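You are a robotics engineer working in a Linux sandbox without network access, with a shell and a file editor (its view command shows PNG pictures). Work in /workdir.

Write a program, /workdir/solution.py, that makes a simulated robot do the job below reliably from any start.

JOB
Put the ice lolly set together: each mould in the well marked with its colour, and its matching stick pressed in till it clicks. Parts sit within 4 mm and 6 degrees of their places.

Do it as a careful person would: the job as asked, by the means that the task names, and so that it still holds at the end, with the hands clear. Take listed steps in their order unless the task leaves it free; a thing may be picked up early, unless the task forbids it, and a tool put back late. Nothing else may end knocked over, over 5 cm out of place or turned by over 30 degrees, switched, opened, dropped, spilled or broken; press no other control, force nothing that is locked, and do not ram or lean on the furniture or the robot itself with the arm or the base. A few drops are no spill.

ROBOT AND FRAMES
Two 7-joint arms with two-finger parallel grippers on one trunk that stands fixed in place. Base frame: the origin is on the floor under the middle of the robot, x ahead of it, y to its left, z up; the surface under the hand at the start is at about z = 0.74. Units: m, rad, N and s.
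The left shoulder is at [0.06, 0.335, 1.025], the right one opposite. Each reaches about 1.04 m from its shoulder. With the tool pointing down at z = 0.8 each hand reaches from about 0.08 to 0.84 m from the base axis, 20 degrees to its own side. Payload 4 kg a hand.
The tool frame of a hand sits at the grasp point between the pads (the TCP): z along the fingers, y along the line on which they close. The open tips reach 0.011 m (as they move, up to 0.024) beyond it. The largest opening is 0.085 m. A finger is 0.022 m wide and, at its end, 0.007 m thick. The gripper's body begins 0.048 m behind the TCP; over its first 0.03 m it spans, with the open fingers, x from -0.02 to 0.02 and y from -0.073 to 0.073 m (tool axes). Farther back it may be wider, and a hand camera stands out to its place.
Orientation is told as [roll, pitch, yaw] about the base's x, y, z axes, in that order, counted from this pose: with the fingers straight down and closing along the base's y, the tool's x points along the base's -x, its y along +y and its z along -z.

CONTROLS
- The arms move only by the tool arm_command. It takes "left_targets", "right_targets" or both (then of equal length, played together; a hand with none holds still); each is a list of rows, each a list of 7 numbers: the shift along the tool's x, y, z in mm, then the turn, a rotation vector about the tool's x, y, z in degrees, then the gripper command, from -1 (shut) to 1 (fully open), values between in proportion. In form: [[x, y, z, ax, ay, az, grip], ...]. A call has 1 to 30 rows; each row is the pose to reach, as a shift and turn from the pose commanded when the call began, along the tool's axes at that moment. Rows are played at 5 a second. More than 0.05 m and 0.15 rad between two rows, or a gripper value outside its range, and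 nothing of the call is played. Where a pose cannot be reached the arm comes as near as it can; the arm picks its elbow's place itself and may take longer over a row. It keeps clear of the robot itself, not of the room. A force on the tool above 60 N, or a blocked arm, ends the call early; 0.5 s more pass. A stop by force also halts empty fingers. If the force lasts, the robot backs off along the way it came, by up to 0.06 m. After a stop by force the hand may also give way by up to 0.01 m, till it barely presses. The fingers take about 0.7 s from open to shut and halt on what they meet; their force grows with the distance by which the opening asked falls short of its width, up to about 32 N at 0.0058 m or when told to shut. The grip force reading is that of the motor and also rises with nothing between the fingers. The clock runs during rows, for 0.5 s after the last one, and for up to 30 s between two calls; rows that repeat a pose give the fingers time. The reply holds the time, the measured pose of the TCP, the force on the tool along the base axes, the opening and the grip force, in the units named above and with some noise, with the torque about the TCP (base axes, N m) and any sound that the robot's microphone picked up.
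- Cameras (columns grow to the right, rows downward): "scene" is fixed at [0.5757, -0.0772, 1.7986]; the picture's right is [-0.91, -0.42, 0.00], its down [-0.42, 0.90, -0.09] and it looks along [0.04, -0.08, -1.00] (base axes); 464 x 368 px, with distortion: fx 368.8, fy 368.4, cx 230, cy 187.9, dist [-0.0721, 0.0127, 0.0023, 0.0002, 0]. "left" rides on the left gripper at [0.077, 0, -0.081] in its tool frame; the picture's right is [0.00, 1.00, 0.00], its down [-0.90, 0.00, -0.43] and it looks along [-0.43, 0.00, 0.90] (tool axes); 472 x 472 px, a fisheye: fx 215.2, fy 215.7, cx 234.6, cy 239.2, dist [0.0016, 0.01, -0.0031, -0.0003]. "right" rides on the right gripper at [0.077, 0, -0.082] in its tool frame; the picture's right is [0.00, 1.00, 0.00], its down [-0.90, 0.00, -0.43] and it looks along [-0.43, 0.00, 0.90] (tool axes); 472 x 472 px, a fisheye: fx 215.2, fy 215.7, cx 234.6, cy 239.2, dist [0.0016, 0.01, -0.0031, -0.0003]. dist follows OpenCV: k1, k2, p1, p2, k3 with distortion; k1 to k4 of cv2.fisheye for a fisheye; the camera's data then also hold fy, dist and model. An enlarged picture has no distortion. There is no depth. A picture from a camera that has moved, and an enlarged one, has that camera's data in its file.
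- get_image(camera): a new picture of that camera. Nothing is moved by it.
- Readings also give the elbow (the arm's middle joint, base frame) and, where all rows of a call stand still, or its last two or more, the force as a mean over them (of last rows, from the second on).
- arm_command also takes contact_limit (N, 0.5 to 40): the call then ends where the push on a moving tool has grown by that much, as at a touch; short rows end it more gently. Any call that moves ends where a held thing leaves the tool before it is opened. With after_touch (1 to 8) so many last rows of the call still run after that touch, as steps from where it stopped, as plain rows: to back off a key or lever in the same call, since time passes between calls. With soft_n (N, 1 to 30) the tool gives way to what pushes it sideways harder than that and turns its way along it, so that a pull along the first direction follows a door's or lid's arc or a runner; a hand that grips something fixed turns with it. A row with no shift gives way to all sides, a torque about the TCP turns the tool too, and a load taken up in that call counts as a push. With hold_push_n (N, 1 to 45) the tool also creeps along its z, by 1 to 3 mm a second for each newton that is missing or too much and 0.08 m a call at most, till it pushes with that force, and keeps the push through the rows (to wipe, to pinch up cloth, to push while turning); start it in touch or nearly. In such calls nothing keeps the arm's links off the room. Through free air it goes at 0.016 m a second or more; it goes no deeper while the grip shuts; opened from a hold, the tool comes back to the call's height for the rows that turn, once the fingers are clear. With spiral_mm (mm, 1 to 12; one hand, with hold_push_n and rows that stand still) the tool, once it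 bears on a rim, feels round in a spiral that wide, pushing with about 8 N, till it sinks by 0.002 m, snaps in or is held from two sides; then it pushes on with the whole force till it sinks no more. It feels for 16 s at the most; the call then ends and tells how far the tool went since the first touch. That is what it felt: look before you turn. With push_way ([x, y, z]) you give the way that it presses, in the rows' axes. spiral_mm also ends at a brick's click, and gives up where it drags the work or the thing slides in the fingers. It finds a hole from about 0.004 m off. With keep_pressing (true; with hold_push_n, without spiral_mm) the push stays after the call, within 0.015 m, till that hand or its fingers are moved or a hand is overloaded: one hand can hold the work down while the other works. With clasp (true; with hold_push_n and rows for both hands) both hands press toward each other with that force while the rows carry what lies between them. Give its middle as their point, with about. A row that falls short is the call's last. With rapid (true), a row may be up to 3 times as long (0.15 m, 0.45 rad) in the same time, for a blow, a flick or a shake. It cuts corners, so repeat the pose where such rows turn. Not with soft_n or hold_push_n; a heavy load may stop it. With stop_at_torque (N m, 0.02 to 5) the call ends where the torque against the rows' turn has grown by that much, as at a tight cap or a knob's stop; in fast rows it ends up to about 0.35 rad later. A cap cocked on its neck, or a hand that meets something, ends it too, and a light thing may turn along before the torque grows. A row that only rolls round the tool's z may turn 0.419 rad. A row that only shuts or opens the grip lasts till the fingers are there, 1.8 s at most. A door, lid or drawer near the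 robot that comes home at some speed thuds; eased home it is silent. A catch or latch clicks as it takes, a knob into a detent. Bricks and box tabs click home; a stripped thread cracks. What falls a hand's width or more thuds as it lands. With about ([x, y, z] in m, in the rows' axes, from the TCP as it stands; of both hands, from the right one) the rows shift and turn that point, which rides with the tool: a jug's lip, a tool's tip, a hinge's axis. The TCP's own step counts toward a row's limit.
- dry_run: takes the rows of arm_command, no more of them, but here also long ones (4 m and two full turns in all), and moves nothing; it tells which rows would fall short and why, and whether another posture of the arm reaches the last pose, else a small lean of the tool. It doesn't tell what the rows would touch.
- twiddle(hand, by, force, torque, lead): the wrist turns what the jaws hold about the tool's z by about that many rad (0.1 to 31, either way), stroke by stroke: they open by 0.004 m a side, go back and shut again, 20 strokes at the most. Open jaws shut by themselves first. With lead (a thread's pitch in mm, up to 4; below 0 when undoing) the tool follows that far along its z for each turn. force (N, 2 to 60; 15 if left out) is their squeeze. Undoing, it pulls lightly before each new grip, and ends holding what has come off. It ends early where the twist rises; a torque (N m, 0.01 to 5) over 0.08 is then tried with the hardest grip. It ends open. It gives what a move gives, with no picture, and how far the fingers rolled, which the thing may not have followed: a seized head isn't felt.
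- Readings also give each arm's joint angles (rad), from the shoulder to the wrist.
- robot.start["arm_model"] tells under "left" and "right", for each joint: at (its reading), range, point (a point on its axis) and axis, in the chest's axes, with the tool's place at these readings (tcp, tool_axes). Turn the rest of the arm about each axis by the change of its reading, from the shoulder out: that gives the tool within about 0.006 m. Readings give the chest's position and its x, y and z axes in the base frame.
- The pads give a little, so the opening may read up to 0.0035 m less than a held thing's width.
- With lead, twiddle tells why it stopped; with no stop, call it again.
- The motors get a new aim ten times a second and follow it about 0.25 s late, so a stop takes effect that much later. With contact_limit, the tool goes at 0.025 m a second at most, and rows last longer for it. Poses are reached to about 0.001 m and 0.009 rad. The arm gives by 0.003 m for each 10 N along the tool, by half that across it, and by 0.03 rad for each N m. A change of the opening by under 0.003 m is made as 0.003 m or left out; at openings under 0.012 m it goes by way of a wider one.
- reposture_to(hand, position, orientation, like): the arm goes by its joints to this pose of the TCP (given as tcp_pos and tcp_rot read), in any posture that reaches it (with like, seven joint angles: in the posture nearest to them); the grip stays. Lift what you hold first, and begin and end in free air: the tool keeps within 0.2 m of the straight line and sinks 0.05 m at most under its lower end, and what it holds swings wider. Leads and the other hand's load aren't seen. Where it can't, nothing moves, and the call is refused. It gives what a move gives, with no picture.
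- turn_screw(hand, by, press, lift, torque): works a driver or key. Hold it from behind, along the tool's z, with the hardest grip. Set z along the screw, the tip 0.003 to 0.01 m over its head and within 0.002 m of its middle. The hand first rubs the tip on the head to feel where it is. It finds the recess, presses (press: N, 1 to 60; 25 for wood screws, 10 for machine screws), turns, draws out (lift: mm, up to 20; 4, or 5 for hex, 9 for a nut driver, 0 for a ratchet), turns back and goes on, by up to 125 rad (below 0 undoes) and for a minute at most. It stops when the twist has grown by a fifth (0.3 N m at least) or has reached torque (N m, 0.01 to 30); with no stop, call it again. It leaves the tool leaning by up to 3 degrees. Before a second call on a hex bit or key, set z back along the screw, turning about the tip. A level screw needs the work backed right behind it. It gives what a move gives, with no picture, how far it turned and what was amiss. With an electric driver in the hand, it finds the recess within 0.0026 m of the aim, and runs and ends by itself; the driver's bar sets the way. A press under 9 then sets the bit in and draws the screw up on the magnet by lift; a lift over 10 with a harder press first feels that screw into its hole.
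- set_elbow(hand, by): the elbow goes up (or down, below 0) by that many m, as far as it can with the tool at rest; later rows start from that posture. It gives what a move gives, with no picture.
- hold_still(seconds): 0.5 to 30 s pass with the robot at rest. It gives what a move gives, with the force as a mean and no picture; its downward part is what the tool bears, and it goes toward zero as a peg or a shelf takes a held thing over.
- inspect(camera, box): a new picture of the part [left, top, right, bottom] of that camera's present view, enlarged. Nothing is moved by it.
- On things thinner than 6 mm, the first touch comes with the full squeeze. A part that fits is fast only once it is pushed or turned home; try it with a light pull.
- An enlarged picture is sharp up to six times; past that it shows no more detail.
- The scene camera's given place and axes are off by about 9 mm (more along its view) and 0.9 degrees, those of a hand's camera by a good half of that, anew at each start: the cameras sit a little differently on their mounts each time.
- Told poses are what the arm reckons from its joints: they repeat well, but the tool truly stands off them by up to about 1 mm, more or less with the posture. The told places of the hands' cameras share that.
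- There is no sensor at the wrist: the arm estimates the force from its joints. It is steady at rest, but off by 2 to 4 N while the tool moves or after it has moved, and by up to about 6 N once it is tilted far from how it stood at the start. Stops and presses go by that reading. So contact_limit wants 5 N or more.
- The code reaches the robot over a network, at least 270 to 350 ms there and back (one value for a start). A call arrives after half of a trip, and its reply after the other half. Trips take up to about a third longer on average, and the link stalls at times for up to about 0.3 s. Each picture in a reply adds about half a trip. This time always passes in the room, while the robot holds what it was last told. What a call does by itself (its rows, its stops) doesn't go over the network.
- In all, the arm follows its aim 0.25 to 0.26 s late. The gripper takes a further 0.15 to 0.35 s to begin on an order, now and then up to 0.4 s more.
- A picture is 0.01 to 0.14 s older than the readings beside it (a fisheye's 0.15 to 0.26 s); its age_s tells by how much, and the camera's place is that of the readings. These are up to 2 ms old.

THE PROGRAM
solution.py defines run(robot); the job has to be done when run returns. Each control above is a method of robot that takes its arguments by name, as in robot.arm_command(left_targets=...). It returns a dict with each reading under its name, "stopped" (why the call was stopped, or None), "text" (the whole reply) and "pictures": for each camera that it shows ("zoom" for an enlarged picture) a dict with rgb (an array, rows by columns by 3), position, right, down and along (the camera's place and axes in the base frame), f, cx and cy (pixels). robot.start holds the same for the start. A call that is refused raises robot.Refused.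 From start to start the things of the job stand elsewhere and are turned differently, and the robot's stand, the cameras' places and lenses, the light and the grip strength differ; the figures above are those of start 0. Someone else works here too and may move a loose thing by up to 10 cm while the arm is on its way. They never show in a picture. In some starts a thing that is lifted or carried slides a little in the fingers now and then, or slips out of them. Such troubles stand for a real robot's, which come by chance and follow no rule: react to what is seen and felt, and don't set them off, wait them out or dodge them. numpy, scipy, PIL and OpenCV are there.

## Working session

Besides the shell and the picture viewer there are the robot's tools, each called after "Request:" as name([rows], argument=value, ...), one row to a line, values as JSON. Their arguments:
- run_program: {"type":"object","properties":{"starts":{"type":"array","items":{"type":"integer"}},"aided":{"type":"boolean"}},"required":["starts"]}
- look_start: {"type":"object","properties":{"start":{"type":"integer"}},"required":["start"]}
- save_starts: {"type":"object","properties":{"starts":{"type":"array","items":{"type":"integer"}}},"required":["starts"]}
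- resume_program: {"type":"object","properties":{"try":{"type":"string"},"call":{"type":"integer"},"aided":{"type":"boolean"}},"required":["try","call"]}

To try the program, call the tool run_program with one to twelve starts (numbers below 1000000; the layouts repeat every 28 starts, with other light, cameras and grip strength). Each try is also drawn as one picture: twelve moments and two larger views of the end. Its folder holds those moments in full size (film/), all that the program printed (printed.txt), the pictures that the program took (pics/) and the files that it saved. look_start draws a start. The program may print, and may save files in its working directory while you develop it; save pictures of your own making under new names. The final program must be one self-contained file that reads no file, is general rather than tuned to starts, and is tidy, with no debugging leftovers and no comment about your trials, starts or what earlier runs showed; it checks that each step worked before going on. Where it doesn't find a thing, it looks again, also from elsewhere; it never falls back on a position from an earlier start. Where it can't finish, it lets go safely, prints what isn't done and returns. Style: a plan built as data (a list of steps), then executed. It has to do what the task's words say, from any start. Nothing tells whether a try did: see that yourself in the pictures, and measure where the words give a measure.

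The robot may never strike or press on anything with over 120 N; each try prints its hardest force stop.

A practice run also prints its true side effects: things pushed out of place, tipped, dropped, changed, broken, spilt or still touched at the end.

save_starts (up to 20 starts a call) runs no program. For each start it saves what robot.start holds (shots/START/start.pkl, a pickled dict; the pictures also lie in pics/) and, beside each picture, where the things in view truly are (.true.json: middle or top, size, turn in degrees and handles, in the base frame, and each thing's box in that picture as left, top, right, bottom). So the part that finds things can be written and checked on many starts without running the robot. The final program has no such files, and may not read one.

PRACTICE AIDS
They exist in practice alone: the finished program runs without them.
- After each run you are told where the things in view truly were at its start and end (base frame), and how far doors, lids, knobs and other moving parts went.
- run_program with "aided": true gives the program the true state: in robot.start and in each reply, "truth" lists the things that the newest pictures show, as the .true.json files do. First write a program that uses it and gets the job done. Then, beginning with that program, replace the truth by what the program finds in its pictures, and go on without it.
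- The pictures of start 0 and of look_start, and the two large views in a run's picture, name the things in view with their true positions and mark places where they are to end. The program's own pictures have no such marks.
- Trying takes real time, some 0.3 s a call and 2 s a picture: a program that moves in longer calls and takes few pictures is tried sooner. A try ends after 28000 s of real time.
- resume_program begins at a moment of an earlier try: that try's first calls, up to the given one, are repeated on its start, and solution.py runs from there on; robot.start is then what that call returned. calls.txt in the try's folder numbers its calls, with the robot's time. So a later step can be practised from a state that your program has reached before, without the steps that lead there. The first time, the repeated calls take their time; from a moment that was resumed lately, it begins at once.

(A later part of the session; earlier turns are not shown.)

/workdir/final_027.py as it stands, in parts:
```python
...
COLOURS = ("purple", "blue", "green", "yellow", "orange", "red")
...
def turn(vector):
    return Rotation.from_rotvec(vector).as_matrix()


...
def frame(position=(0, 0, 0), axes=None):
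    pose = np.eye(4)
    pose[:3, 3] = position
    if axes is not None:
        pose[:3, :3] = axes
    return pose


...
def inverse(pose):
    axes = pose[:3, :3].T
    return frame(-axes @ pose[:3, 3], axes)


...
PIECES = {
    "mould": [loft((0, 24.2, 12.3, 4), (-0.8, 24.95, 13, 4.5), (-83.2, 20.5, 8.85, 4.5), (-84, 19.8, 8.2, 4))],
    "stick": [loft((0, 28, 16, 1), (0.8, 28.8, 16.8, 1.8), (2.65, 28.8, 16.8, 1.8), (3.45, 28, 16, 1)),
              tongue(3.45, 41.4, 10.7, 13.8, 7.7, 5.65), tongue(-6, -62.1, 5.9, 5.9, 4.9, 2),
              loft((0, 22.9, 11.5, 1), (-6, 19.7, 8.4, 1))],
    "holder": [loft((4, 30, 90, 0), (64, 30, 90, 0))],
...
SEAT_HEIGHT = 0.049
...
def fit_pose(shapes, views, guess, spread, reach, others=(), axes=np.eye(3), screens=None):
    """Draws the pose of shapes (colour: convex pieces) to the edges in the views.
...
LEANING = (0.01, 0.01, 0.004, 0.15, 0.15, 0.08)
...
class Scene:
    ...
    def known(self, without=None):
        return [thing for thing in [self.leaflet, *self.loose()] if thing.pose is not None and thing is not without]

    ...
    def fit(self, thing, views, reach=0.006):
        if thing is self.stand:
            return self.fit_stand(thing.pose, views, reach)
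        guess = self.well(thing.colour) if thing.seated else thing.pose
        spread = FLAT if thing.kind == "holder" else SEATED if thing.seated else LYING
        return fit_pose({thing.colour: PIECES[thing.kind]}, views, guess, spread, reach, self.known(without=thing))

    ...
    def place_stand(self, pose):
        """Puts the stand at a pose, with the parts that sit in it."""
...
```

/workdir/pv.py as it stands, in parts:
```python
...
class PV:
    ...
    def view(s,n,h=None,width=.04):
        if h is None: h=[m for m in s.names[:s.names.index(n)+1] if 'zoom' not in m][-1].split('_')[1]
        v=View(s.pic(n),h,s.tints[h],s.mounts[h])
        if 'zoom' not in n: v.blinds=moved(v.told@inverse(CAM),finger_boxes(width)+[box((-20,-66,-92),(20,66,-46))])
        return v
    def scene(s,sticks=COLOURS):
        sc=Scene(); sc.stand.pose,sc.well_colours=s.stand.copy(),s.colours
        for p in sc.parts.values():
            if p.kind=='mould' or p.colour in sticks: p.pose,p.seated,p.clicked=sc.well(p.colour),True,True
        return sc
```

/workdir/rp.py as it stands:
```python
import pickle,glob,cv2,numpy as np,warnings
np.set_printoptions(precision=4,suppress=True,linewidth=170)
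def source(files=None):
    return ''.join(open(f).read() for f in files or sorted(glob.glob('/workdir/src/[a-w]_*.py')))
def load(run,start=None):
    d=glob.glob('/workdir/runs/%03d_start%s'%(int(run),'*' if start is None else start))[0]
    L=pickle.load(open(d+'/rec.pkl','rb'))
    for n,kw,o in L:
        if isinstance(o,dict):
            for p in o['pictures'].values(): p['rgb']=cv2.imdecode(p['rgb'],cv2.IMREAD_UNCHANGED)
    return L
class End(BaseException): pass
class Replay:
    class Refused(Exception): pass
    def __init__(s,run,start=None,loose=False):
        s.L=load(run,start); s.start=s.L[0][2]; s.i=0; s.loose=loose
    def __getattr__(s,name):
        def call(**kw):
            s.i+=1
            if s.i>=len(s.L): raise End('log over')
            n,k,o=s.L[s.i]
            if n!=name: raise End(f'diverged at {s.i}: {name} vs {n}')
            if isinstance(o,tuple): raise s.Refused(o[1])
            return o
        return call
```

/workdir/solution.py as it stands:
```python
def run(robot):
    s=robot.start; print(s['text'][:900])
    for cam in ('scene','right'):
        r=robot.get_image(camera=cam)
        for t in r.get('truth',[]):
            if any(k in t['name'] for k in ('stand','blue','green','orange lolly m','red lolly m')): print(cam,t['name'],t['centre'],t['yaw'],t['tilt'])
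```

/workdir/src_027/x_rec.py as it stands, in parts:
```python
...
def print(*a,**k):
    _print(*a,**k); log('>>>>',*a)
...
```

```bash
cd /workdir && cp final_027.py solution.py && cat > t26.py <<'E'
from pv import *
from multiprocessing import Pool
def unit_fit(sc,c,views):
    well=sc.well(c); own=[p for p in sc.parts.values() if p.colour==c]; others=[t for t in sc.known() if t not in own]
    pieces=sum((PIECES[p.kind] for p in own if p.pose is not None),[])
    fits=[fit_pose({c:pieces},views,well@frame(-SEAT_HEIGHT*Z,turn(.2*l))@frame(SEAT_HEIGHT*Z),LEANING,.008,others) for l in (0*X,X,-X,Y,-Y)]
    return max(fits,key=lambda f:f.agree)
def one(d):
    try: P=PV(d)
    except Exception as e: print(d,e); return []
    out=[]; V=[P.view(n) for n in P.names[-3:]]
    for v in [V]+[[x] for x in V]:
        sc=P.scene(); sc.place_stand(sc.fit(sc.stand,V,.008).pose)
        for c in COLOURS:
            u=unit_fit(sc,c,v); f=sc.fit(sc.parts['stick',c],v); o=inverse(sc.well(c))@u.pose
            out.append((d,c,len(v),f.seen,f.agree,u.seen,u.agree,np.degrees(np.arccos(min(1,o[2,2]))),1000*np.linalg.norm(o[:3,3])))
    return out
R=sum(Pool(2).map(one,sorted(glob.glob('runs/027_*')+glob.glob('runs/028_*')+glob.glob('runs/030_*'))),[])
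pickle.dump(R,open('v/lean.pkl','wb'))
for n in (3,1):
    A=np.array([r[3:] for r in R if r[2]==n and not ('425262' in r[0] and r[1]=='blue')])
    print(n,len(A)); print(np.percentile(A,[0,1,10,50,90,99,100],axis=0).round(2))
for r in R:
    if r[7]>3.5 or r[4]<.8: print(r[:3],np.round(r[3:],2))
E
time python3 t26.py
```

```text
3 215
[[0.34 0.84 0.4  0.87 0.02 0.08]
 [0.35 0.87 0.41 0.88 0.07 0.11]
 [0.4  0.91 0.47 0.91 0.17 0.25]
 [0.45 0.98 0.52 0.97 0.48 0.56]
 [0.48 1.   0.56 0.99 1.14 1.08]
 [0.52 1.   0.58 1.   1.77 1.45]
 [0.52 1.   0.59 1.   2.59 1.55]]
1 645
[[ 0.09  0.63  0.11  0.75  0.01  0.03]
 [ 0.1   0.78  0.11  0.84  0.09  0.22]
 [ 0.12  0.89  0.15  0.92  0.31  0.56]
 [ 0.14  0.99  0.18  0.99  0.95  1.39]
 [ 0.18  1.    0.19  1.    4.49  2.9 ]
 [ 0.2   1.    0.2   1.    9.5   4.83]
 [ 0.21  1.    0.21  1.   17.46  6.68]]
('runs/027_start175969', 'orange', 1) [0.18 0.92 0.15 0.96 6.07 1.16]
('runs/027_start175969', 'green', 1) [0.2  1.   0.2  1.   9.06 1.23]
('runs/027_start191713', 'orange', 1) [0.2  0.92 0.18 1.   8.84 1.88]
('runs/027_start392434', 'purple', 1) [0.17 1.   0.18 1.   5.5  2.64]
('runs/027_start392434', 'blue', 1) [0.18 0.9  0.17 1.   6.12 1.03]
('runs/027_start392434', 'orange', 1) [0.19 1.   0.18 1.   7.13 1.87]
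('runs/027_start416412', 'yellow', 1) [0.15 0.79 0.17 0.84 2.84 1.48]
('runs/027_start416412', 'orange', 1) [0.18 0.84 0.15 0.97 6.96 1.66]
('runs/027_start520085', 'orange', 1) [0.18 0.83 0.15 0.95 9.56 1.72]
('runs/027_start520085', 'red', 1) [0.11 0.74 0.12 0.93 5.37 1.17]
('runs/027_start522816', 'blue', 1) [0.18 1.   0.18 1.   4.73 1.14]
('runs/027_start522816', 'green', 1) [0.17 1.   0.18 1.   4.94 0.97]
('runs/027_start522816', 'orange', 1) [0.18 1.   0.18 1.   9.43 1.11]
('runs/027_start564698', 'yellow', 1) [0.1  0.71 0.11 0.75 4.26 2.68]
('runs/027_start564698', 'orange', 1) [ 0.18  0.83  0.15  0.9  11.38  1.61]
('runs/027_start564698', 'red', 1) [0.17 0.83 0.17 0.87 4.86 1.05]
('runs/027_start580771', 'yellow', 1) [0.11 1.   0.12 1.   5.36 0.72]
('runs/027_start580771', 'orange', 1) [0.18 1.   0.18 1.   9.32 0.73]
('runs/027_start667164', 'green', 1) [0.17 1.   0.18 1.   5.22 2.22]
('runs/027_start667164', 'orange', 1) [0.2  0.99 0.18 1.   8.41 2.69]
('runs/027_start739305', 'orange', 1) [0.18 0.82 0.15 0.97 7.71 1.32]
('runs/027_start739305', 'red', 1) [0.11 0.73 0.12 0.87 4.19 1.32]
('runs/027_start795318', 'orange', 1) [ 0.18  0.83  0.15  0.97 10.5   0.96]
('runs/027_start795318', 'red', 1) [0.16 0.81 0.18 0.87 4.83 1.64]
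('runs/027_start936575', 'purple', 1) [0.17 1.   0.19 1.   3.93 0.36]
('runs/027_start936575', 'yellow', 1) [0.16 0.82 0.18 0.91 3.59 1.36]
('runs/027_start936575', 'orange', 1) [0.18 1.   0.18 1.   9.06 0.78]
('runs/027_start936575', 'yellow', 1) [0.14 0.77 0.2  0.84 0.25 1.12]
('runs/028_start263257', 'blue', 1) [0.18 1.   0.18 1.   5.76 1.4 ]
('runs/028_start263257', 'orange', 1) [0.2  1.   0.18 1.   7.3  1.82]
('runs/028_start296102', 'yellow', 1) [0.17 0.82 0.18 0.87 4.12 1.07]
('runs/028_start296102', 'orange', 1) [0.18 0.83 0.15 0.88 8.64 1.16]
('runs/028_start299131', 'orange', 1) [0.2  1.   0.18 1.   7.19 2.2 ]
('runs/028_start299131', 'red', 1) [0.17 0.84 0.21 0.86 7.24 1.04]
('runs/028_start354890', 'blue', 1) [0.18 1.   0.18 1.   3.63 1.49]
('runs/028_start382708', 'blue', 1) [0.18 1.   0.18 1.   6.06 0.98]
('runs/028_start382708', 'green', 1) [0.17 1.   0.18 1.   6.88 1.41]
('runs/028_start382708', 'yellow', 1) [0.11 0.94 0.12 0.96 3.8  1.6 ]
('runs/028_start382708', 'orange', 1) [0.18 0.9  0.18 1.   9.34 1.21]
('runs/028_start443027', 'yellow', 1) [0.11 0.72 0.12 0.88 4.05 0.62]
('runs/028_start443027', 'orange', 1) [0.18 0.96 0.18 1.   8.62 1.6 ]
('runs/028_start447452', 'purple', 1) [0.17 1.   0.18 0.99 5.52 2.67]
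('runs/028_start447452', 'blue', 1) [0.18 0.98 0.18 0.98 5.91 1.97]
('runs/028_start447452', 'green', 1) [0.16 0.9  0.17 0.97 5.6  2.63]
('runs/028_start447452', 'orange', 1) [0.2  1.   0.18 1.   8.29 1.96]
('runs/028_start774720', 'orange', 1) [ 0.18  0.83  0.18  0.92 13.89  3.15]
('runs/028_start774720', 'red', 1) [0.11 0.79 0.12 0.87 3.63 1.78]
('runs/028_start822230', 'purple', 1) [0.17 0.99 0.18 1.   7.22 2.86]
('runs/028_start822230', 'green', 1) [0.16 0.89 0.17 0.94 4.58 2.5 ]
('runs/028_start822230', 'orange', 1) [0.2  0.99 0.18 1.   9.03 1.88]
('runs/030_start107015', 'purple', 1) [0.17 1.   0.18 1.   5.08 2.25]
('runs/030_start107015', 'blue', 1) [0.18 1.   0.18 1.   6.56 1.31]
('runs/030_start107015', 'orange', 1) [0.2  0.98 0.18 1.   8.34 1.54]
('runs/030_start183609', 'orange', 1) [0.18 0.83 0.15 0.93 7.05 1.58]
('runs/030_start230293', 'purple', 1) [0.16 1.   0.18 1.   6.74 2.99]
('runs/030_start230293', 'green', 1) [0.1  1.   0.12 1.   3.58 2.59]
('runs/030_start230293', 'yellow', 1) [0.16 0.83 0.18 0.94 4.64 0.83]
('runs/030_start230293', 'orange', 1) [0.18 0.84 0.15 0.93 8.29 1.95]
('runs/030_start230293', 'red', 1) [0.15 0.81 0.18 0.84 4.84 1.1 ]
('runs/030_start293504', 'yellow', 1) [0.12 0.93 0.12 0.93 6.69 1.71]
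('runs/030_start293504', 'orange', 1) [0.2  1.   0.18 1.   6.52 2.39]
('runs/030_start293504', 'red', 1) [0.18 0.83 0.18 0.85 4.75 1.06]
('runs/030_start296567', 'blue', 1) [0.17 1.   0.18 1.   5.81 1.77]
('runs/030_start296567', 'yellow', 1) [0.17 0.81 0.18 0.87 4.36 1.64]
('runs/030_start296567', 'orange', 1) [ 0.18  0.82  0.15  0.92 11.66  1.37]
('runs/030_start296567', 'red', 1) [0.17 0.83 0.19 0.86 5.22 1.74]
('runs/030_start296567', 'red', 1) [0.2  1.   0.2  1.   7.76 2.42]
('runs/030_start379666', 'purple', 1) [0.17 1.   0.18 1.   4.66 0.63]
('runs/030_start379666', 'blue', 1) [0.18 1.   0.18 1.   6.34 0.91]
('runs/030_start379666', 'yellow', 1) [0.17 1.   0.17 1.   4.16 1.2 ]
('runs/030_start400224', 'blue', 1) [0.2  1.   0.18 0.99 6.76 1.58]
('runs/030_start400224', 'yellow', 1) [0.17 0.85 0.17 0.88 4.27 0.87]
('runs/030_start400224', 'orange', 1) [0.18 0.83 0.15 0.93 6.68 1.21]
('runs/030_start400224', 'red', 1) [0.15 0.8  0.16 0.84 1.07 0.66]
('runs/030_start425262', 'blue', 3) [0.4  0.53 0.53 0.98 9.55 8.26]
('runs/030_start425262', 'blue', 1) [0.18 0.47 0.15 0.99 9.19 9.39]
('runs/030_start425262', 'orange', 1) [0.2  0.92 0.18 1.   8.32 1.89]
('runs/030_start425262', 'blue', 1) [0.14 0.52 0.19 1.   9.85 9.34]
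('runs/030_start425262', 'blue', 1) [0.13 0.41 0.19 0.98 9.44 8.8 ]
('runs/030_start496191', 'orange', 1) [0.18 0.83 0.15 0.95 6.54 1.16]
('runs/030_start496191', 'red', 1) [0.1  0.9  0.13 0.92 3.72 1.64]
('runs/030_start496191', 'yellow', 1) [0.14 0.78 0.2  0.85 0.2  1.52]
('runs/030_start633198', 'yellow', 1) [ 0.15  0.82  0.19  0.85 17.46  0.42]
('runs/030_start633198', 'orange', 1) [ 0.18  0.83  0.18  0.96 17.2   0.61]
('runs/030_start633198', 'red', 1) [0.17 0.8  0.18 0.81 1.   0.98]
('runs/030_start802861', 'orange', 1) [0.18 0.84 0.15 0.96 7.11 1.89]
('runs/030_start802861', 'red', 1) [0.15 0.78 0.19 0.86 2.77 1.39]
('runs/030_start827422', 'yellow', 1) [0.09 0.63 0.11 0.85 4.58 0.71]
('runs/030_start827422', 'orange', 1) [0.18 0.85 0.16 0.92 6.05 1.88]
real	2m38.487s
user	4m35.053s
sys	0m3.227s
```

```bash
cd /workdir && ls && wc -l src/*.py && cat src/f_scene.py
```

```text
__pycache__
base0.py
build.sh
ck.py
col.py
d13.py
d14.py
dbg.py
devv.py
dr.py
e1.py
e2.py
e3.py
e4.py
e5.py
e6.py
e7.py
ed.py
ev.py
ev2.py
ev3.py
ev4.py
ev5.py
ev6.py
evcal.py
evcal2.py
exp.py
final_024.py
final_027.py
hook.py
hook2.py
hook3.py
hook4.py
ins.py
m1.py
m2.pkl
m2.py
m3.py
m4.py
m5.py
mc.py
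mc2.py
mkcal.py
mkset.py
ml.py
mont.py
mv.py
off.py
phys.py
pic.py
pics
pics.py
pv.py
res.py
rp.py
runs
rv.py
shots
show.py
sl.py
solution.py
solution_dev_backup.py
sp_test.py
src
src_018
src_020
src_022
src_023
src_024
src_027
st.py
start0
t1.py
t10.py
t11.py
t12.py
t13.py
t14.py
t15.py
t16.py
t17.py
t18.py
t19.py
t2.py
t20.py
t21.py
t22.py
t23.py
t24.py
t25.py
t26.py
t3.py
t4.py
t5.py
t6.py
t7.py
t8.py
t9.py
t9b.py
tr.py
tru.py
v
   110 src/a_head.py
    82 src/b_kin.py
   133 src/c_shapes.py
   197 src/d_view.py
    61 src/e_fit.py
   132 src/e_pattern.py
   121 src/e_search.py
   167 src/f_body.py
   199 src/f_scene.py
   192 src/g_pilot.py
   332 src/h_grips.py
   481 src/j_job.py
    53 src/x_dev.py
    42 src/x_rec.py
  2302 total
# ---------------------------------------------------------------- what is known of the table

SEARCHES = 3


def nearest(views, thing):
    """The few views that were taken from nearest to a thing."""
    distances = [np.linalg.norm(view.pose[:3, 3] - thing.middle()) for view in views]
    return [views[i] for i in np.argsort(distances)[:4] if distances[i] < 0.6]


class Scene:
    """The things on the table; one whose place isn't known, or that is in a hand, has no pose."""

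    def __init__(self):
        self.stand, self.leaflet = Thing("stand"), Thing("leaflet")
        self.holders = [Thing("holder", "wood"), Thing("holder", "wood")]
        self.parts = {(kind, colour): Thing(kind, colour) for kind in RESTS for colour in COLOURS}
        self.well_colours = None
        self.stand_lost = False
        self.sure = False

    def loose(self):
        return [self.stand, *self.holders, *self.parts.values()]

    def known(self, without=None):
        return [thing for thing in [self.leaflet, *self.loose()] if thing.pose is not None and thing is not without]

    def obstacles(self, without=None):
        return [TABLE_TOP, *ROOM, *(solid for thing in self.known(without) for solid in thing.boxes())]

    def well(self, colour):
        return self.stand.pose @ frame(WELLS[self.well_colours.index(colour)] + SEAT_HEIGHT * Z)

    def seat(self, part):
        """Where a part belongs: a mould in its well, a stick in its mould."""
        mould = self.parts["mould", part.colour]
        return mould.pose if part.kind == "stick" and mould.seated else self.well(part.colour)

    def seat_like(self, part, pose):
        """A part's seat, the way round that is nearer to a pose."""
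        return min((self.seat(part) @ twin for twin in TWINS), key=lambda seat: gap(seat, pose)[1])

    def watched(self):
        """The loose things whose places are known; a mould that has its stick in it is watched by that stick."""
        return [thing for thing in self.loose() if thing.pose is not None
                and not (thing.kind == "mould" and self.started(self.parts["stick", thing.colour]))]

    def in_place(self, part):
        distance, angle = twin_gap(part.pose @ frame(-0.02 * Z), self.well(part.colour) @ frame(-0.02 * Z))
        return distance < 0.007 and angle < np.radians(10) and part.pose[2, 2] > np.cos(np.radians(5))

    def settle(self, part):
        """Notes whether a part is done with: a mould down in its well, or a stick that clicked into one that is."""
        part.seated = part.pose is not None and (part.clicked or part.kind == "mould") and self.in_place(part)
        if part.seated:
            part.pose = self.well(part.colour)

    def started(self, part):
        """Whether a part is so far into its seat that it only has to be set straight and pushed down.

        That holds for a mould that leans in its well, and for a stick that its mould grips."""
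        if part.pose is None or part.kind == "stick" and not self.parts["mould", part.colour].seated:
            return False
        offset = inverse(self.seat(part)) @ part.pose
        aside, lean = np.linalg.norm(carry(offset, -0.045 * Z)[:2]), np.linalg.norm(offset[:2, 2])
        return (offset[2, 2] > 0.94 and aside < 0.0045 + 0.01 * lean
                and offset[2, 3] < (GRIPPED if part.kind == "stick" else 0.02))

    def riders(self, pose):
        """The parts that sit in the stand, as they stand with it at a pose."""
        seats = {colour: pose @ frame(well + SEAT_HEIGHT * Z) for colour, well in zip(self.well_colours, WELLS)}
        return [Thing(part.kind, part.colour, seats[part.colour]) for part in self.parts.values() if part.seated]

    def fit_stand(self, pose, views, reach):
        """Fits the stand by its labels and the parts that sit in it."""
        shapes = {colour: [LABEL + site] for colour, site in zip(self.well_colours, LABELS)}
        for rider in self.riders(np.eye(4)):
            shapes[rider.colour] += rider.pieces()
        screens = {colour: moved(pose, [box((-115, -65, 0), (115, 65, 38))])
                   + [solid for rider in self.riders(pose) if rider.colour != colour for solid in rider.boxes()]
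                   for colour in shapes}
        others = [thing for thing in self.known(without=self.stand) if not thing.seated]
        return fit_pose(shapes, views, pose, FLAT, reach, others, screens=screens)

    def fit(self, thing, views, reach=0.006):
        if thing is self.stand:
            return self.fit_stand(thing.pose, views, reach)
        guess = self.well(thing.colour) if thing.seated else thing.pose
        spread = FLAT if thing.kind == "holder" else SEATED if thing.seated else LYING
        return fit_pose({thing.colour: PIECES[thing.kind]}, views, guess, spread, reach, self.known(without=thing))

    def doubts(self, view, point):
        """The things round a point that a view shows not to be where they were."""
        fits = {thing: self.fit(thing, [view]) for thing in self.watched()
                if box_distance(point, thing.boxes()).min() < 0.24
                and np.linalg.norm(thing.middle() - view.pose[:3, 3]) < 0.42}
        for thing, fit in fits.items():  #DEV
            if fit.fails() or fit.holds(0.8, 0.15) and gap(fit.pose, thing.pose)[0] > 0.006: log('doubt', thing, fit, thing.pose, thing.pose[:3, 3], np.linalg.norm(view.pose[:3, 3] - thing.middle()))  #DEV
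        return [thing for thing, fit in fits.items() if fit.fails() or fit.holds(0.8, 0.15)
                and gap(fit.pose, thing.pose)[0] > 0.003 + 0.025 * gap(view.pose, thing.pose)[0]]

    def place_stand(self, pose):
        """Puts the stand at a pose, with the parts that sit in it."""
        for part in self.parts.values():
            if self.started(part) and not part.seated:
                part.pose = pose @ inverse(self.stand.pose) @ part.pose
        self.stand.pose = pose
        for part in self.parts.values():
            if part.seated:
                part.pose = self.well(part.colour)

    def refresh_stand(self, views):
        """Checks the stand against the views, and follows it if it was moved; tells whether it isn't lost."""
        fit = self.fit(self.stand, views)
        if fit.seen > 0.1 and fit.agree < 0.75:
            spots = {colour: site + np.outer([-0.014, 0.014], X) for colour, site in zip(self.well_colours, LABELS)}
            for rider in self.riders(np.eye(4)):
                core = [mm(-17, 0, -12), mm(17, 0, -12)] if rider.kind == "mould" else [mm(0, 0, 28)]
                spots[rider.colour] = np.vstack([spots[rider.colour], carry(rider.pose, core)])
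            other = self.fit_stand(track_stand(views, self.stand.pose, spots), views, 0.006)
            fit = other if other.holds(fit.agree + 0.1) else fit
        log('stand', fit, self.stand.pose, len(views))  #DEV
        if fit.holds(0.6):
            self.place_stand(fit.pose)
        return fit.holds(0.6) or not fit.fails()

    def find_in_mould(self, stick, views):
        """Looks for a stick in its mould, and for the two in their well, where they may lean."""
        mould, well = self.parts["mould", stick.colour], self.well(stick.colour)
        others, views = self.known(without=mould), nearest(views, Thing("stick", pose=well))
        if not any(view.paint_at(view.project(well[:3, 3])) == PAINT[stick.colour] for view in views):
            return
        fits = []
        for height, lean in itertools.product((0, 0.008, 0.016, 0.028), (0 * X, X, -X, Y, -Y)):
            pieces = PIECES["stick"] + [piece - height * Z for piece in PIECES["mould"]]
            guess = well @ frame(-SEAT_HEIGHT * Z, turn(0.2 * lean)) @ frame((SEAT_HEIGHT + height) * Z)
            fits.append(fit_pose({stick.colour: pieces}, views, guess, LEANING, 0.008, others))
        best = max(fits, key=lambda fit: fit.agree)
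        log('in mould', stick, best, well)  #DEV
        if best.holds(0.75, 0.3):
            stick.pose, mould.pose, mould.seated = best.pose, well, True

    def recheck(self, things, views):
        """Corrects the poses of things, and forgets those that the views deny; tells whether there were any."""
        for thing in things:
            fit = self.fit(thing, nearest(views, thing))
            if fit.fails():
                thing.pose, thing.seated = None, False
            elif fit.holds(0.7, 0.2):
                thing.pose = fit.pose
        return any(thing.pose is None for thing in things)

    def find_missing(self, views, held):
        for thing in self.missing(held):
            if thing.kind == "stick":
                self.find_in_mould(thing, views)
        for colour in ("wood", *COLOURS):
            while wanted := [thing for thing in self.missing(held) if thing.colour == colour]:
                found = search(sorted({thing.kind for thing in wanted}), colour, views, self.known())
                if found is None:
                    break
                next(thing for thing in wanted if thing.kind == found[0]).pose = found[1].pose

    def refresh(self, views, held=None):
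        """Checks all things against the views, and searches them for those that are not where they were.

        The seated moulds come last, since a stick that lies on one spoils its outline till it is found."""
        self.stand_lost = not self.refresh_stand(nearest(views, self.stand))
        if self.stand_lost:
            return
        if self.leaflet.pose is None:
            self.leaflet.pose = find_leaflet(views, self.well_colours)
        moulds = [part for part in self.parts.values() if part.kind == "mould" and part.seated]
        self.recheck([thing for thing in self.watched() if thing not in (self.stand, *moulds)], views)
        self.find_missing(views, held)
        if self.recheck([thing for thing in self.watched() if thing in moulds], views):
            self.find_missing(views, held)
        for part in self.parts.values():
            self.settle(part)

    def missing(self, held=None):
        return [thing for thing in self.loose() if thing.pose is None and thing is not held]

    def sought(self, held=None):
        """The missing things that are still worth a search."""
        return [thing for thing in self.missing(held) if thing.vain_searches < SEARCHES]

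    def hints(self, thing, views):
        """Places where a patch of a missing thing's colour shows, the largest first."""
        found = patches(views, thing.kind, thing.colour, self.known())
        places = []
        for view, blob, _ in sorted(found, key=lambda patch: -len(patch[1])):
            place = view.at_height(blob.mean(axis=0), TABLE + 0.03)[0]
            if all(np.linalg.norm(place - other) > 0.12 for other in places):
                places.append(place)
        return places
```

```bash
cd /workdir && cat src/j_job.py
```

```text
# ---------------------------------------------------------------- the steps

SURVEY = {"left": (0.40, 0.08), "right": (-0.74, -0.48, -0.22)}
ABOVE_SEAT = {"mould": 0.056, "stick": 0.085}
# How far a held part may be off along and about the tool's axes: as gripped, after a slide, and after a swing.
FIRM = (0.0012, 0.0012, 0.0012, 0.015, 0.015, 0.015)
SLID = (0.005, 0.002, 0.005, 0.03, 0.06, 0.03)
SWUNG = (0.008, 0.002, 0.008, 0.05, 0.3, 0.05)
# Tries at pressing a stick home: shifts across and along the fingers' closing line (mm), and the first force (N).
PRESSES = [(0, 0, 14), (3.5, 0, 14), (-3.5, 0, 14), (0, 3, 14), (0, -3, 14), (0, 0, 26), (6.5, 0, 14), (-6.5, 0, 14)]


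class Job:
    """The steps of the job. Each checks its own outcome and raises a Setback where that is amiss."""

    def __init__(self, robot):
        self.body, self.scene = Body(robot), Scene()
        self.pilot = Pilot(self.body, self.scene)
        self.planner = Planner(self.pilot, self.scene)
        self.views = []
        self.cleared = set()

    # ------------------------------------------------------------ looking

    def held_part(self):
        return self.body.load.part if self.body.load else None

    def sweep(self, offset=0.0):
        """Pictures of the whole table, from both hands in turn."""
        views = []
        for hand in HANDS:
            self.pilot.make_room_for(hand)
            stops = [(0.42, y, 0.05) for y in SURVEY[hand][::-1]] + [(0.64, y, 0.3) for y in SURVEY[hand]]
            for x, y, lean in stops:
                height = 1.04 if self.body.holds(hand) else 1.0
                self.pilot.travel(hand, leaning((x - offset / 2, y + offset * SIDE[hand], height), -0.3, lean))
                views.append(self.body.look(hand))
        return views

    def look_around(self, point, count=3):
        """Pictures of one place from several sides."""
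        hands = sorted(HANDS, key=lambda hand: -SIDE[hand] * point[1] + 0.3 * (hand in self.pilot.parked))
        for hand in hands:
            poses = self.pilot.viewpoints(hand, point, count)
            if len(poses) == count:
                self.pilot.make_room_for(hand)
                views = []
                for pose in poses:
                    self.pilot.travel(hand, pose)
                    views.append(self.body.look(hand))
                return views
        return []

    def survey(self):
        """Looks over the table till the stand is found."""
        for offset in (0, -0.1, 0.08):
            self.views = self.sweep(offset)
            found = find_stand(self.views)
            if found is not None:
                self.scene.stand.pose, self.scene.well_colours = found
                return
        raise Setback("the stand is nowhere to be seen")

    def calibrate(self, hand):
        """Learns how a hand's camera sits on its mount, from several looks at the stand's labels."""
        body, scene = self.body, self.scene
        self.pilot.make_room_for(hand)
        views = [view for view in self.views if view.camera == hand]
        found = None
        for count, pose in enumerate(self.pilot.viewpoints(hand, carry(scene.stand.pose, LABELS.mean(axis=0)), 9), 1):
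            self.pilot.travel(hand, pose)
            views.append(body.look(hand, scene.stand.corners()))
            if count >= 5 and (found := find_mount(views, scene.stand.pose, scene.well_colours)):
                break
        if found is None:
            self.survey()
            raise Setback(f"the {hand} camera's views of the stand don't agree")
        body.mounts[hand], scene.stand.pose = found
        for view in views:
            view.pose = view.told @ body.mounts[hand]

    def locate(self, views=None):
        """Finds all things in the views. Those still missing are looked for closely, then all over the table."""
        scene = self.scene
        views = self.views if views is None else views
        for offset in (None, 0, -0.1):
            views = views if offset is None else self.sweep(offset)
            scene.refresh(views, self.held_part())
            for thing in scene.sought(self.held_part()):
                for place in scene.hints(thing, views)[:2]:
                    if thing.pose is None and not scene.stand_lost:
                        scene.refresh(self.look_around(place), self.held_part())
            wanted = [thing for thing in scene.sought(self.held_part()) if thing.kind != "holder" or offset is None]
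            if not wanted and not scene.stand_lost:
                break
        for thing in scene.loose():
            thing.vain_searches = thing.vain_searches + 1 if thing in scene.missing(self.held_part()) else 0
        if scene.stand_lost:
            raise Setback("the stand is nowhere to be seen")
        scene.sure = True

    def review(self, place=None):
        """Looks again at the things round a place, or at everything."""
        self.scene.sure = False
        self.locate(self.sweep() if place is None else self.look_around(place))

    def check_round(self, hand, point):
        """Makes sure that the things round a point are still where they were."""
        doubted = [thing for thing in self.scene.doubts(self.body.look(hand), point) if thing not in self.cleared]
        if doubted:
            self.cleared.update(doubted)
            raise Mishap(f"the {doubted[0]} is not where it was", doubted[0].middle())

    def measure(self, hand, thing):
        """Corrects a thing's pose from an enlarged picture, unless too little of it shows there."""
        fit = self.scene.fit(thing, [self.body.look(hand, thing.corners())], reach=0.008)
        log('measure', thing, fit, thing.pose)  #DEV
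        if fit.seen < 0.08:
            return
        if fit.agree < 0.55:
            raise Setback(f"the {thing} is not to be seen where it was", thing.middle())
        if thing.kind == "stand":
            self.scene.place_stand(fit.pose)
        else:
            thing.pose = fit.pose

    def measure_load(self):
        """Finds how the held part sits in the fingers; tells whether the picture leaves no doubt of that."""
        body, load = self.body, self.body.load
        tool, held = body.pose(load.hand), body.held()
        view = body.look(load.hand, held.corners(), past_load=False)
        twins = [thing for thing in self.scene.known() if thing.colour == held.colour]

        def fit_from(guess, spread, reach=0.007):
            return fit_pose({held.colour: PIECES[held.kind]}, [view], guess, spread, reach, twins, tool[:3, :3])

        best, slid = fit_from(held.pose, FIRM, 0.004), fit_from(held.pose, SLID)
        if slid.agree > best.agree + 0.03:
            best = slid
        pads = tool @ frame(0.012 * Z)
        for angle, slip in itertools.product((0, 0.3, -0.3, 0.6, -0.6, 1, -1), (0, 0.01)) if best.agree < 0.66 else ():
            swung = fit_from(shifted(pads @ frame(axes=turn(angle * Y)) @ inverse(pads) @ held.pose, -slip * Z), SWUNG)
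            if swung.holds(max(0.7, best.agree + 0.05), 0.1):
                best = swung
        log('in hand', held, best, held.pose)  #DEV
        if best.holds(0.55):
            load.grip = replace(load.grip, grasp=inverse(best.pose) @ tool)
        return best.agree >= 0.55 or best.seen < 0.06

    # ------------------------------------------------------------ taking and leaving

    def withdraw(self, hand, opening):
        """Opens the fingers and draws the hand back the way it came."""
        body = self.body
        body.load = None
        body.grip(hand, opening)
        tool = body.pose(hand)
        body.go(hand, backed(tool, NEAR), pace=0.012)
        body.slide(hand, hovering(tool))

    def pick(self, part, move):
        body, hand, grip = self.body, move.hand, move.grip
        self.pilot.make_room_for(hand)
        planned = part.pose @ grip.aim
        posture = self.planner.ways(hand, planned[None], "table")[1][0, 2]
        body.grip(hand, grip.opening)
        self.pilot.travel(hand, hovering(planned), posture)
        self.check_round(hand, part.middle())
        self.measure(hand, part)
        body.go(hand, backed(part.pose @ grip.aim, NEAR))
        self.measure(hand, part)
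        aim = part.pose @ grip.aim
        if gap(aim, planned)[0] > 0.004 and np.isinf(self.planner.pick_costs(
                part, grip, self.scene.obstacles(without=part))[HANDS.index(hand)]):
            body.go(hand, hovering(aim))
            return
        body.go(hand, backed(aim, 0.035))
        body.slide(hand, aim, contact_limit=7)
        if gap(body.pose(hand), aim)[0] < 0.003:
            body.grip(hand, 0)
        log('grip', body.width(hand), grip.width, gap(body.pose(hand), aim), body.readings['stopped'])  #DEV
        if abs(body.width(hand) - grip.width + 0.001) > 0.004:
            self.withdraw(hand, grip.opening)
            raise Setback(f"the fingers did not close on the {part}", part.middle())
        place, started = part.middle(), self.scene.started(part)
        body.load, body.last_taken = Load(hand, part, grip), part
        part.pose, part.seated = None, False
        if started and move.place == "seat":
            seat = self.scene.seat_like(part, move.pose)
            if self.square_up(hand, seat):
                self.press_home(hand, seat)
            self.leave_in(part, hand)
            return
        part.clicked = False
        if not body.slide(hand, shifted(body.pose(hand), LIFTS["table"] * Z), contact_limit=15):
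            self.withdraw(hand, grip.opening)
            raise Setback(f"the {part} is caught on something", place)
        self.measure_load()

    def carry_over(self, move):
        """Brings the held part over its next place."""
        tool = move.pose @ self.body.load.grip.grasp
        posture = self.planner.ways(move.hand, tool[None], move.place)[1][0, 1]
        self.pilot.make_room_for(move.hand)
        self.pilot.travel(move.hand, shifted(tool, LIFTS[move.place] * Z), posture)
        self.check_round(move.hand, move.pose[:3, 3])

    def still_fits(self, move, pose):
        """Whether the held part can be left at a pose the way it now sits in the fingers."""
        grip = self.body.load.grip
        costs = self.planner.costs((pose @ grip.grasp)[None], grip, move.place, self.scene.obstacles(), GIVE)
        return np.isfinite(costs[0, HANDS.index(move.hand)])

    def lower(self, hand, pose, beyond, limit):
        """Lowers the held part till it bears on something; tells how far over a pose it then is."""
        tool = pose @ self.body.load.grip.grasp
        self.body.bear(hand, shifted(tool, -beyond * Z), limit)
        log('lower %.1f' % (1000 * (self.body.pose(hand)[2, 3] - tool[2, 3])), self.body.readings[hand + '_force'], bool(self.body.readings['stopped']), self.body.load.part.clicked)  #DEV
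        return self.body.pose(hand)[2, 3] - tool[2, 3]

    def set_down(self, part, move):
        """Leaves the held part on a free stretch of the table."""
        body, hand = self.body, move.hand
        if self.measure_load() and not self.still_fits(move, move.pose):
            return
        body.slide(hand, shifted(move.pose @ body.load.grip.grasp, 0.008 * Z), pace=0.012, contact_limit=7)
        self.lower(hand, move.pose, 0.003, 6)
        part.pose = move.pose
        self.withdraw(hand, body.load.grip.opening)
        self.measure(hand, part)

    def line_up(self, part, move):
        """Brings the held part right over its seat; tells whether it can go in the way it sits in the fingers."""
        body, scene, hand = self.body, self.scene, move.hand
        offset = inverse(scene.seat(part)) @ move.pose
        for attempt in range(4):
            if not self.measure_load():
                return False
            if attempt == 0 or part.kind == "mould":
                self.measure(hand, scene.stand)
            if part.kind == "stick":
                self.measure(hand, scene.parts["mould", part.colour])
            move.pose = scene.seat(part) @ offset
            if not self.still_fits(move, move.pose):
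                return False
            over = shifted(move.pose @ body.load.grip.grasp, ABOVE_SEAT[part.kind] * Z)
            distance, angle = gap(body.pose(hand), over)
            body.go(hand, over)
            if distance < 0.004 and angle < 0.06:
                break
        return True

    def drop_in(self, hand, pose):
        """Lowers a mould into its well, or a stick onto its mould's rim; tells whether it went all the way."""
        tool = pose @ self.body.load.grip.grasp
        self.body.slide(hand, shifted(tool, 0.008 * Z), contact_limit=7)
        return self.body.pose(hand)[2, 3] < tool[2, 3] + 0.012 and self.lower(hand, pose, 0.004, 6) < 0.004

    def start_in(self, hand, pose):
        """Lowers a stick's blade into its mould; tells whether it passed the rim."""
        tool = pose @ self.body.load.grip.grasp
        self.body.slide(hand, shifted(tool, GRIPPED * Z), contact_limit=7)
        return self.body.pose(hand)[2, 3] < tool[2, 3] + GRIPPED + 0.008

    def square_up(self, hand, pose):
        """Brings a held part that is started in its seat straight over a pose; tells whether it came there.

        A stick's plug is kept just clear of the rim."""
        body = self.body
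        tool = pose @ body.load.grip.grasp
        height = body.pose(hand)[2, 3] - tool[2, 3]
        over = shifted(tool, max(0.01, height) * Z)
        body.slide(hand, shifted(body.pose(hand), max(0.01 - height, 0) * Z), pace=0.002)
        body.slide(hand, over, pace=0.002, contact_limit=10)
        return np.all(np.array(gap(body.pose(hand), over)) < (0.008, 0.12))

    def press_home(self, hand, pose):
        """Presses the held part down, a stick till it clicks: harder if it is in the mould, aside if on the rim."""
        part, side = self.held_part(), self.body.pose(hand)[:3, 1]
        for attempt, (across, along, force) in enumerate(PRESSES):
            aim = shifted(pose, (across * np.cross(side, Z) + along * side) / 1000)
            if attempt:
                self.square_up(hand, aim)
            for limit in (force, force + 14):
                height = self.lower(hand, aim, 0.003 + limit / 2200, limit)
                if part.clicked or part.kind == "mould":
                    return
                if 0.0035 < height < 0.009:
                    break

    def leave_in(self, part, hand):
        """Lets go of a part in the stand, and checks how it sits."""
        part.pose = self.body.held().pose
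        self.withdraw(hand, self.body.load.grip.opening)
        self.scene.settle(part)
        self.measure(hand, part)
        self.scene.settle(part)

    def fit_in(self, part, move):
        """Puts the held part into its seat, or a stick on its mould's rim, and lets it go."""
        body, hand = self.body, move.hand
        pressed = part.kind == "stick" and move.place == "seat"
        for shift in ((0, 0), (0, 0), (2, 0), (-2, 0), (0, 2), (0, -2)):
            if not self.line_up(part, move):
                break
            if (self.start_in if pressed else self.drop_in)(hand, move.pose @ frame(mm(*shift, 0))):
                if pressed:
                    self.press_home(hand, move.pose)
                self.leave_in(part, hand)
                return
            body.go(hand, shifted(move.pose @ body.load.grip.grasp, ABOVE_SEAT[part.kind] * Z))
        body.go(hand, shifted(move.pose @ body.load.grip.grasp, LIFTS["seat"] * Z))
        if self.still_fits(move, move.pose):
            self.put_aside()

    def put_aside(self):
        """Leaves whatever is held on the table."""
        body, planner = self.body, self.planner
        for _ in range(4):
            load = body.load
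            if load is None:
                return
            move = planner.next_move(load.part, load, places=("table",)) or planner.way_out(load)
            if move:
                self.carry_over(move)
                self.set_down(load.part, move)
        if body.load is not None:
            raise Hindered(f"there is no room to put the {body.load.part} down")

    def carry_out(self, part, move):
        """Takes a part up, or puts the held one at its next place; a carry that fails is less liked from then on."""
        log('MOVE', part, bool(self.body.load), move, self.planner.last_cost, self.body.readings['t'])  #DEV
        try:
            if self.body.load is None:
                self.pick(part, move)
            else:
                self.carry_over(move)
                (self.set_down if move.place == "table" else self.fit_in)(part, move)
        except Setback as setback:
            self.planner.failed.append((move, 0.25 if isinstance(setback, Mishap) else 1))
            raise

    def shove(self, part, shove):
        """Slides a part over the table with the shut fingers, and looks where it has gone."""
        body, hand = self.body, shove.hand
        over, start, end, away = shove.poses
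        log('PUSH', part, hand, shove.on_top, part.middle().round(3), start[:3, 3].round(3), end[:3, 3].round(3), start[:3, :3].round(2).tolist())  #DEV
        self.pilot.make_room_for(hand)
        body.grip(hand, 0)
        self.pilot.travel(hand, over, shove.posture)
        self.check_round(hand, part.middle())
        if body.slide(hand, start, contact_limit=7):
            part.pose, stops = None, {"contact_limit": 7}
            if shove.on_top:
                body.bear(hand, shifted(start, -0.02 * Z), 6)
                stops = {"hold_push_n": 6, "push_way": (-start[2, :3]).tolist()}
            body.slide(hand, shifted(body.pose(hand), end[:3, 3] - start[:3, 3]), pace=0.005, **stops)
        body.go(hand, shifted(body.pose(hand), away[:3, 3] - end[:3, 3]))
        body.grip(hand, OPEN)
        self.review(np.r_[end[:2, 3], TABLE + 0.03])

    def make_way(self, part):
        """Deals with a part that no usual grip takes to its place: takes it up anyhow, or gives it more room."""
        planner = self.planner
        if self.body.load is not None:
            return self.put_aside()
        if self.scene.started(part):
            if move := planner.pinch(part, SQUEEZE):
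                return self.carry_out(part, move)
        elif np.isfinite(planner.seat_cost(part, planner.grips[part.kind])):
            if planner.vain_pinches() < 2 and (move := planner.pinch(part)):
                return self.carry_out(part, move)
            if shove := planner.shove(part):
                return self.shove(part, shove)
            if clearing := planner.clearing_move(part):
                return self.clear_away(*clearing)
            if move := planner.pinch(part, SQUEEZE):
                return self.carry_out(part, move)
            if clearing := planner.clearing_move(part, seated=True):
                return self.clear_away(*clearing)
        raise Hindered(f"there is no way to bring the {part} to its place")

    def clear_away(self, part, move):
        self.carry_out(part, move)
        if self.body.load is not None:
            self.carry_out(part, move)
        self.put_aside()

    def seat(self, kind, colour):
        """Brings a part to its seat, by way of other stops where no one grip will do."""
        body, scene = self.body, self.scene
        part = scene.parts[kind, colour]
        if self.held_part() not in (None, part):
            self.put_aside()
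        move = None
        for _ in range(14):
            if part.seated:
                self.planner.failed, self.cleared = [], set()
                return
            if kind == "stick" and not scene.parts["mould", colour].seated:
                raise Hindered(f"the {colour} mould is not in its well")
            if part.pose is None and body.load is None:
                raise (Setback if part in scene.sought() else Hindered)(f"the {part} is nowhere to be seen")
            if move is None or body.load is None or not self.still_fits(move, move.pose):
                places = ("seat",) if scene.started(part) else ("seat", "rim", "table")
                move = self.planner.next_move(part, body.load, places)
            if move is None:
                self.make_way(part)
            else:
                self.carry_out(part, move)
        raise Hindered(f"the {part} does not go into its place")

    def inspect(self):
        """Looks the finished set over from several sides."""
        self.put_aside()
        self.review(self.scene.stand.middle() + 0.06 * Z)

    def let_go(self):
        """Lowers a part that is still held till it bears on something, and leaves it there."""
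        body, load = self.body, self.body.load
        if load is not None:
            height = body.held().corners()[:, 2].min() - TABLE
            body.slide(load.hand, shifted(body.pose(load.hand), -height * Z), contact_limit=6)
            self.withdraw(load.hand, load.grip.opening)

    def park(self):
        for hand in sorted(HANDS, key=self.pilot.parked.__contains__):
            self.pilot.park(hand)


# ---------------------------------------------------------------- the plan

PREPARATION = [("survey",), ("calibrate", "right"), ("calibrate", "left"), ("locate",)]
FINISH = [("put_aside",), ("let_go",), ("park",)]
TIME_LIMIT = 5000


def assembly_plan(job):
    """The steps that are still to do: the moulds, once more those that were hindered, then the sticks,
    first in the row that the other would hinder."""
    scene = job.scene
    rows = [[scene.parts["stick", colour] for colour in scene.well_colours[row]] for row in (slice(3), slice(3, 6))]
    if job.planner.hindrance(*rows[::-1]) > job.planner.hindrance(*rows):
        rows.reverse()
    moulds = [scene.parts["mould", colour] for colour in COLOURS]
    parts = [*moulds, *moulds, *rows[0][::-1], *rows[1][::-1]]
    return [("seat", part.kind, part.colour) for part in parts if not part.seated] + [("inspect",)]


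def attempt(job, step, tries=9):
    """Takes one step, and after a setback again with a new look; tells whether it was done."""
    setback = None
    for _ in range(tries):
        if job.body.readings["t"] > TIME_LIMIT and step not in FINISH:
            break
        try:
            if setback is not None and step[0] in ("seat", "inspect"):
                job.review(getattr(setback, "place", None))
            getattr(job, step[0])(*step[1:])
            return True
        except Exception as error:
            setback = error
            if not isinstance(error, Setback): print(traceback.format_exc())  #DEV
            print(f"{' '.join(step)}: {error}")
            if isinstance(error, Hindered):
                break
    return False


def run(robot):
    job = Job(robot)
    parts = job.scene.parts.values()
    ready = all(attempt(job, step) for step in PREPARATION)
    for rounds_left in (2, 1, 0):
        for step in assembly_plan(job) if ready else ():
            attempt(job, step)
        ready = ready and rounds_left and not all(part.seated for part in parts) and attempt(job, ("review",))
    for step in FINISH:
        attempt(job, step)
    left = [str(part) for part in parts if not part.seated]
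    print(f"Not in place: {', '.join(left)}." if left else "All moulds are in their wells, and all sticks clicked in.")
```

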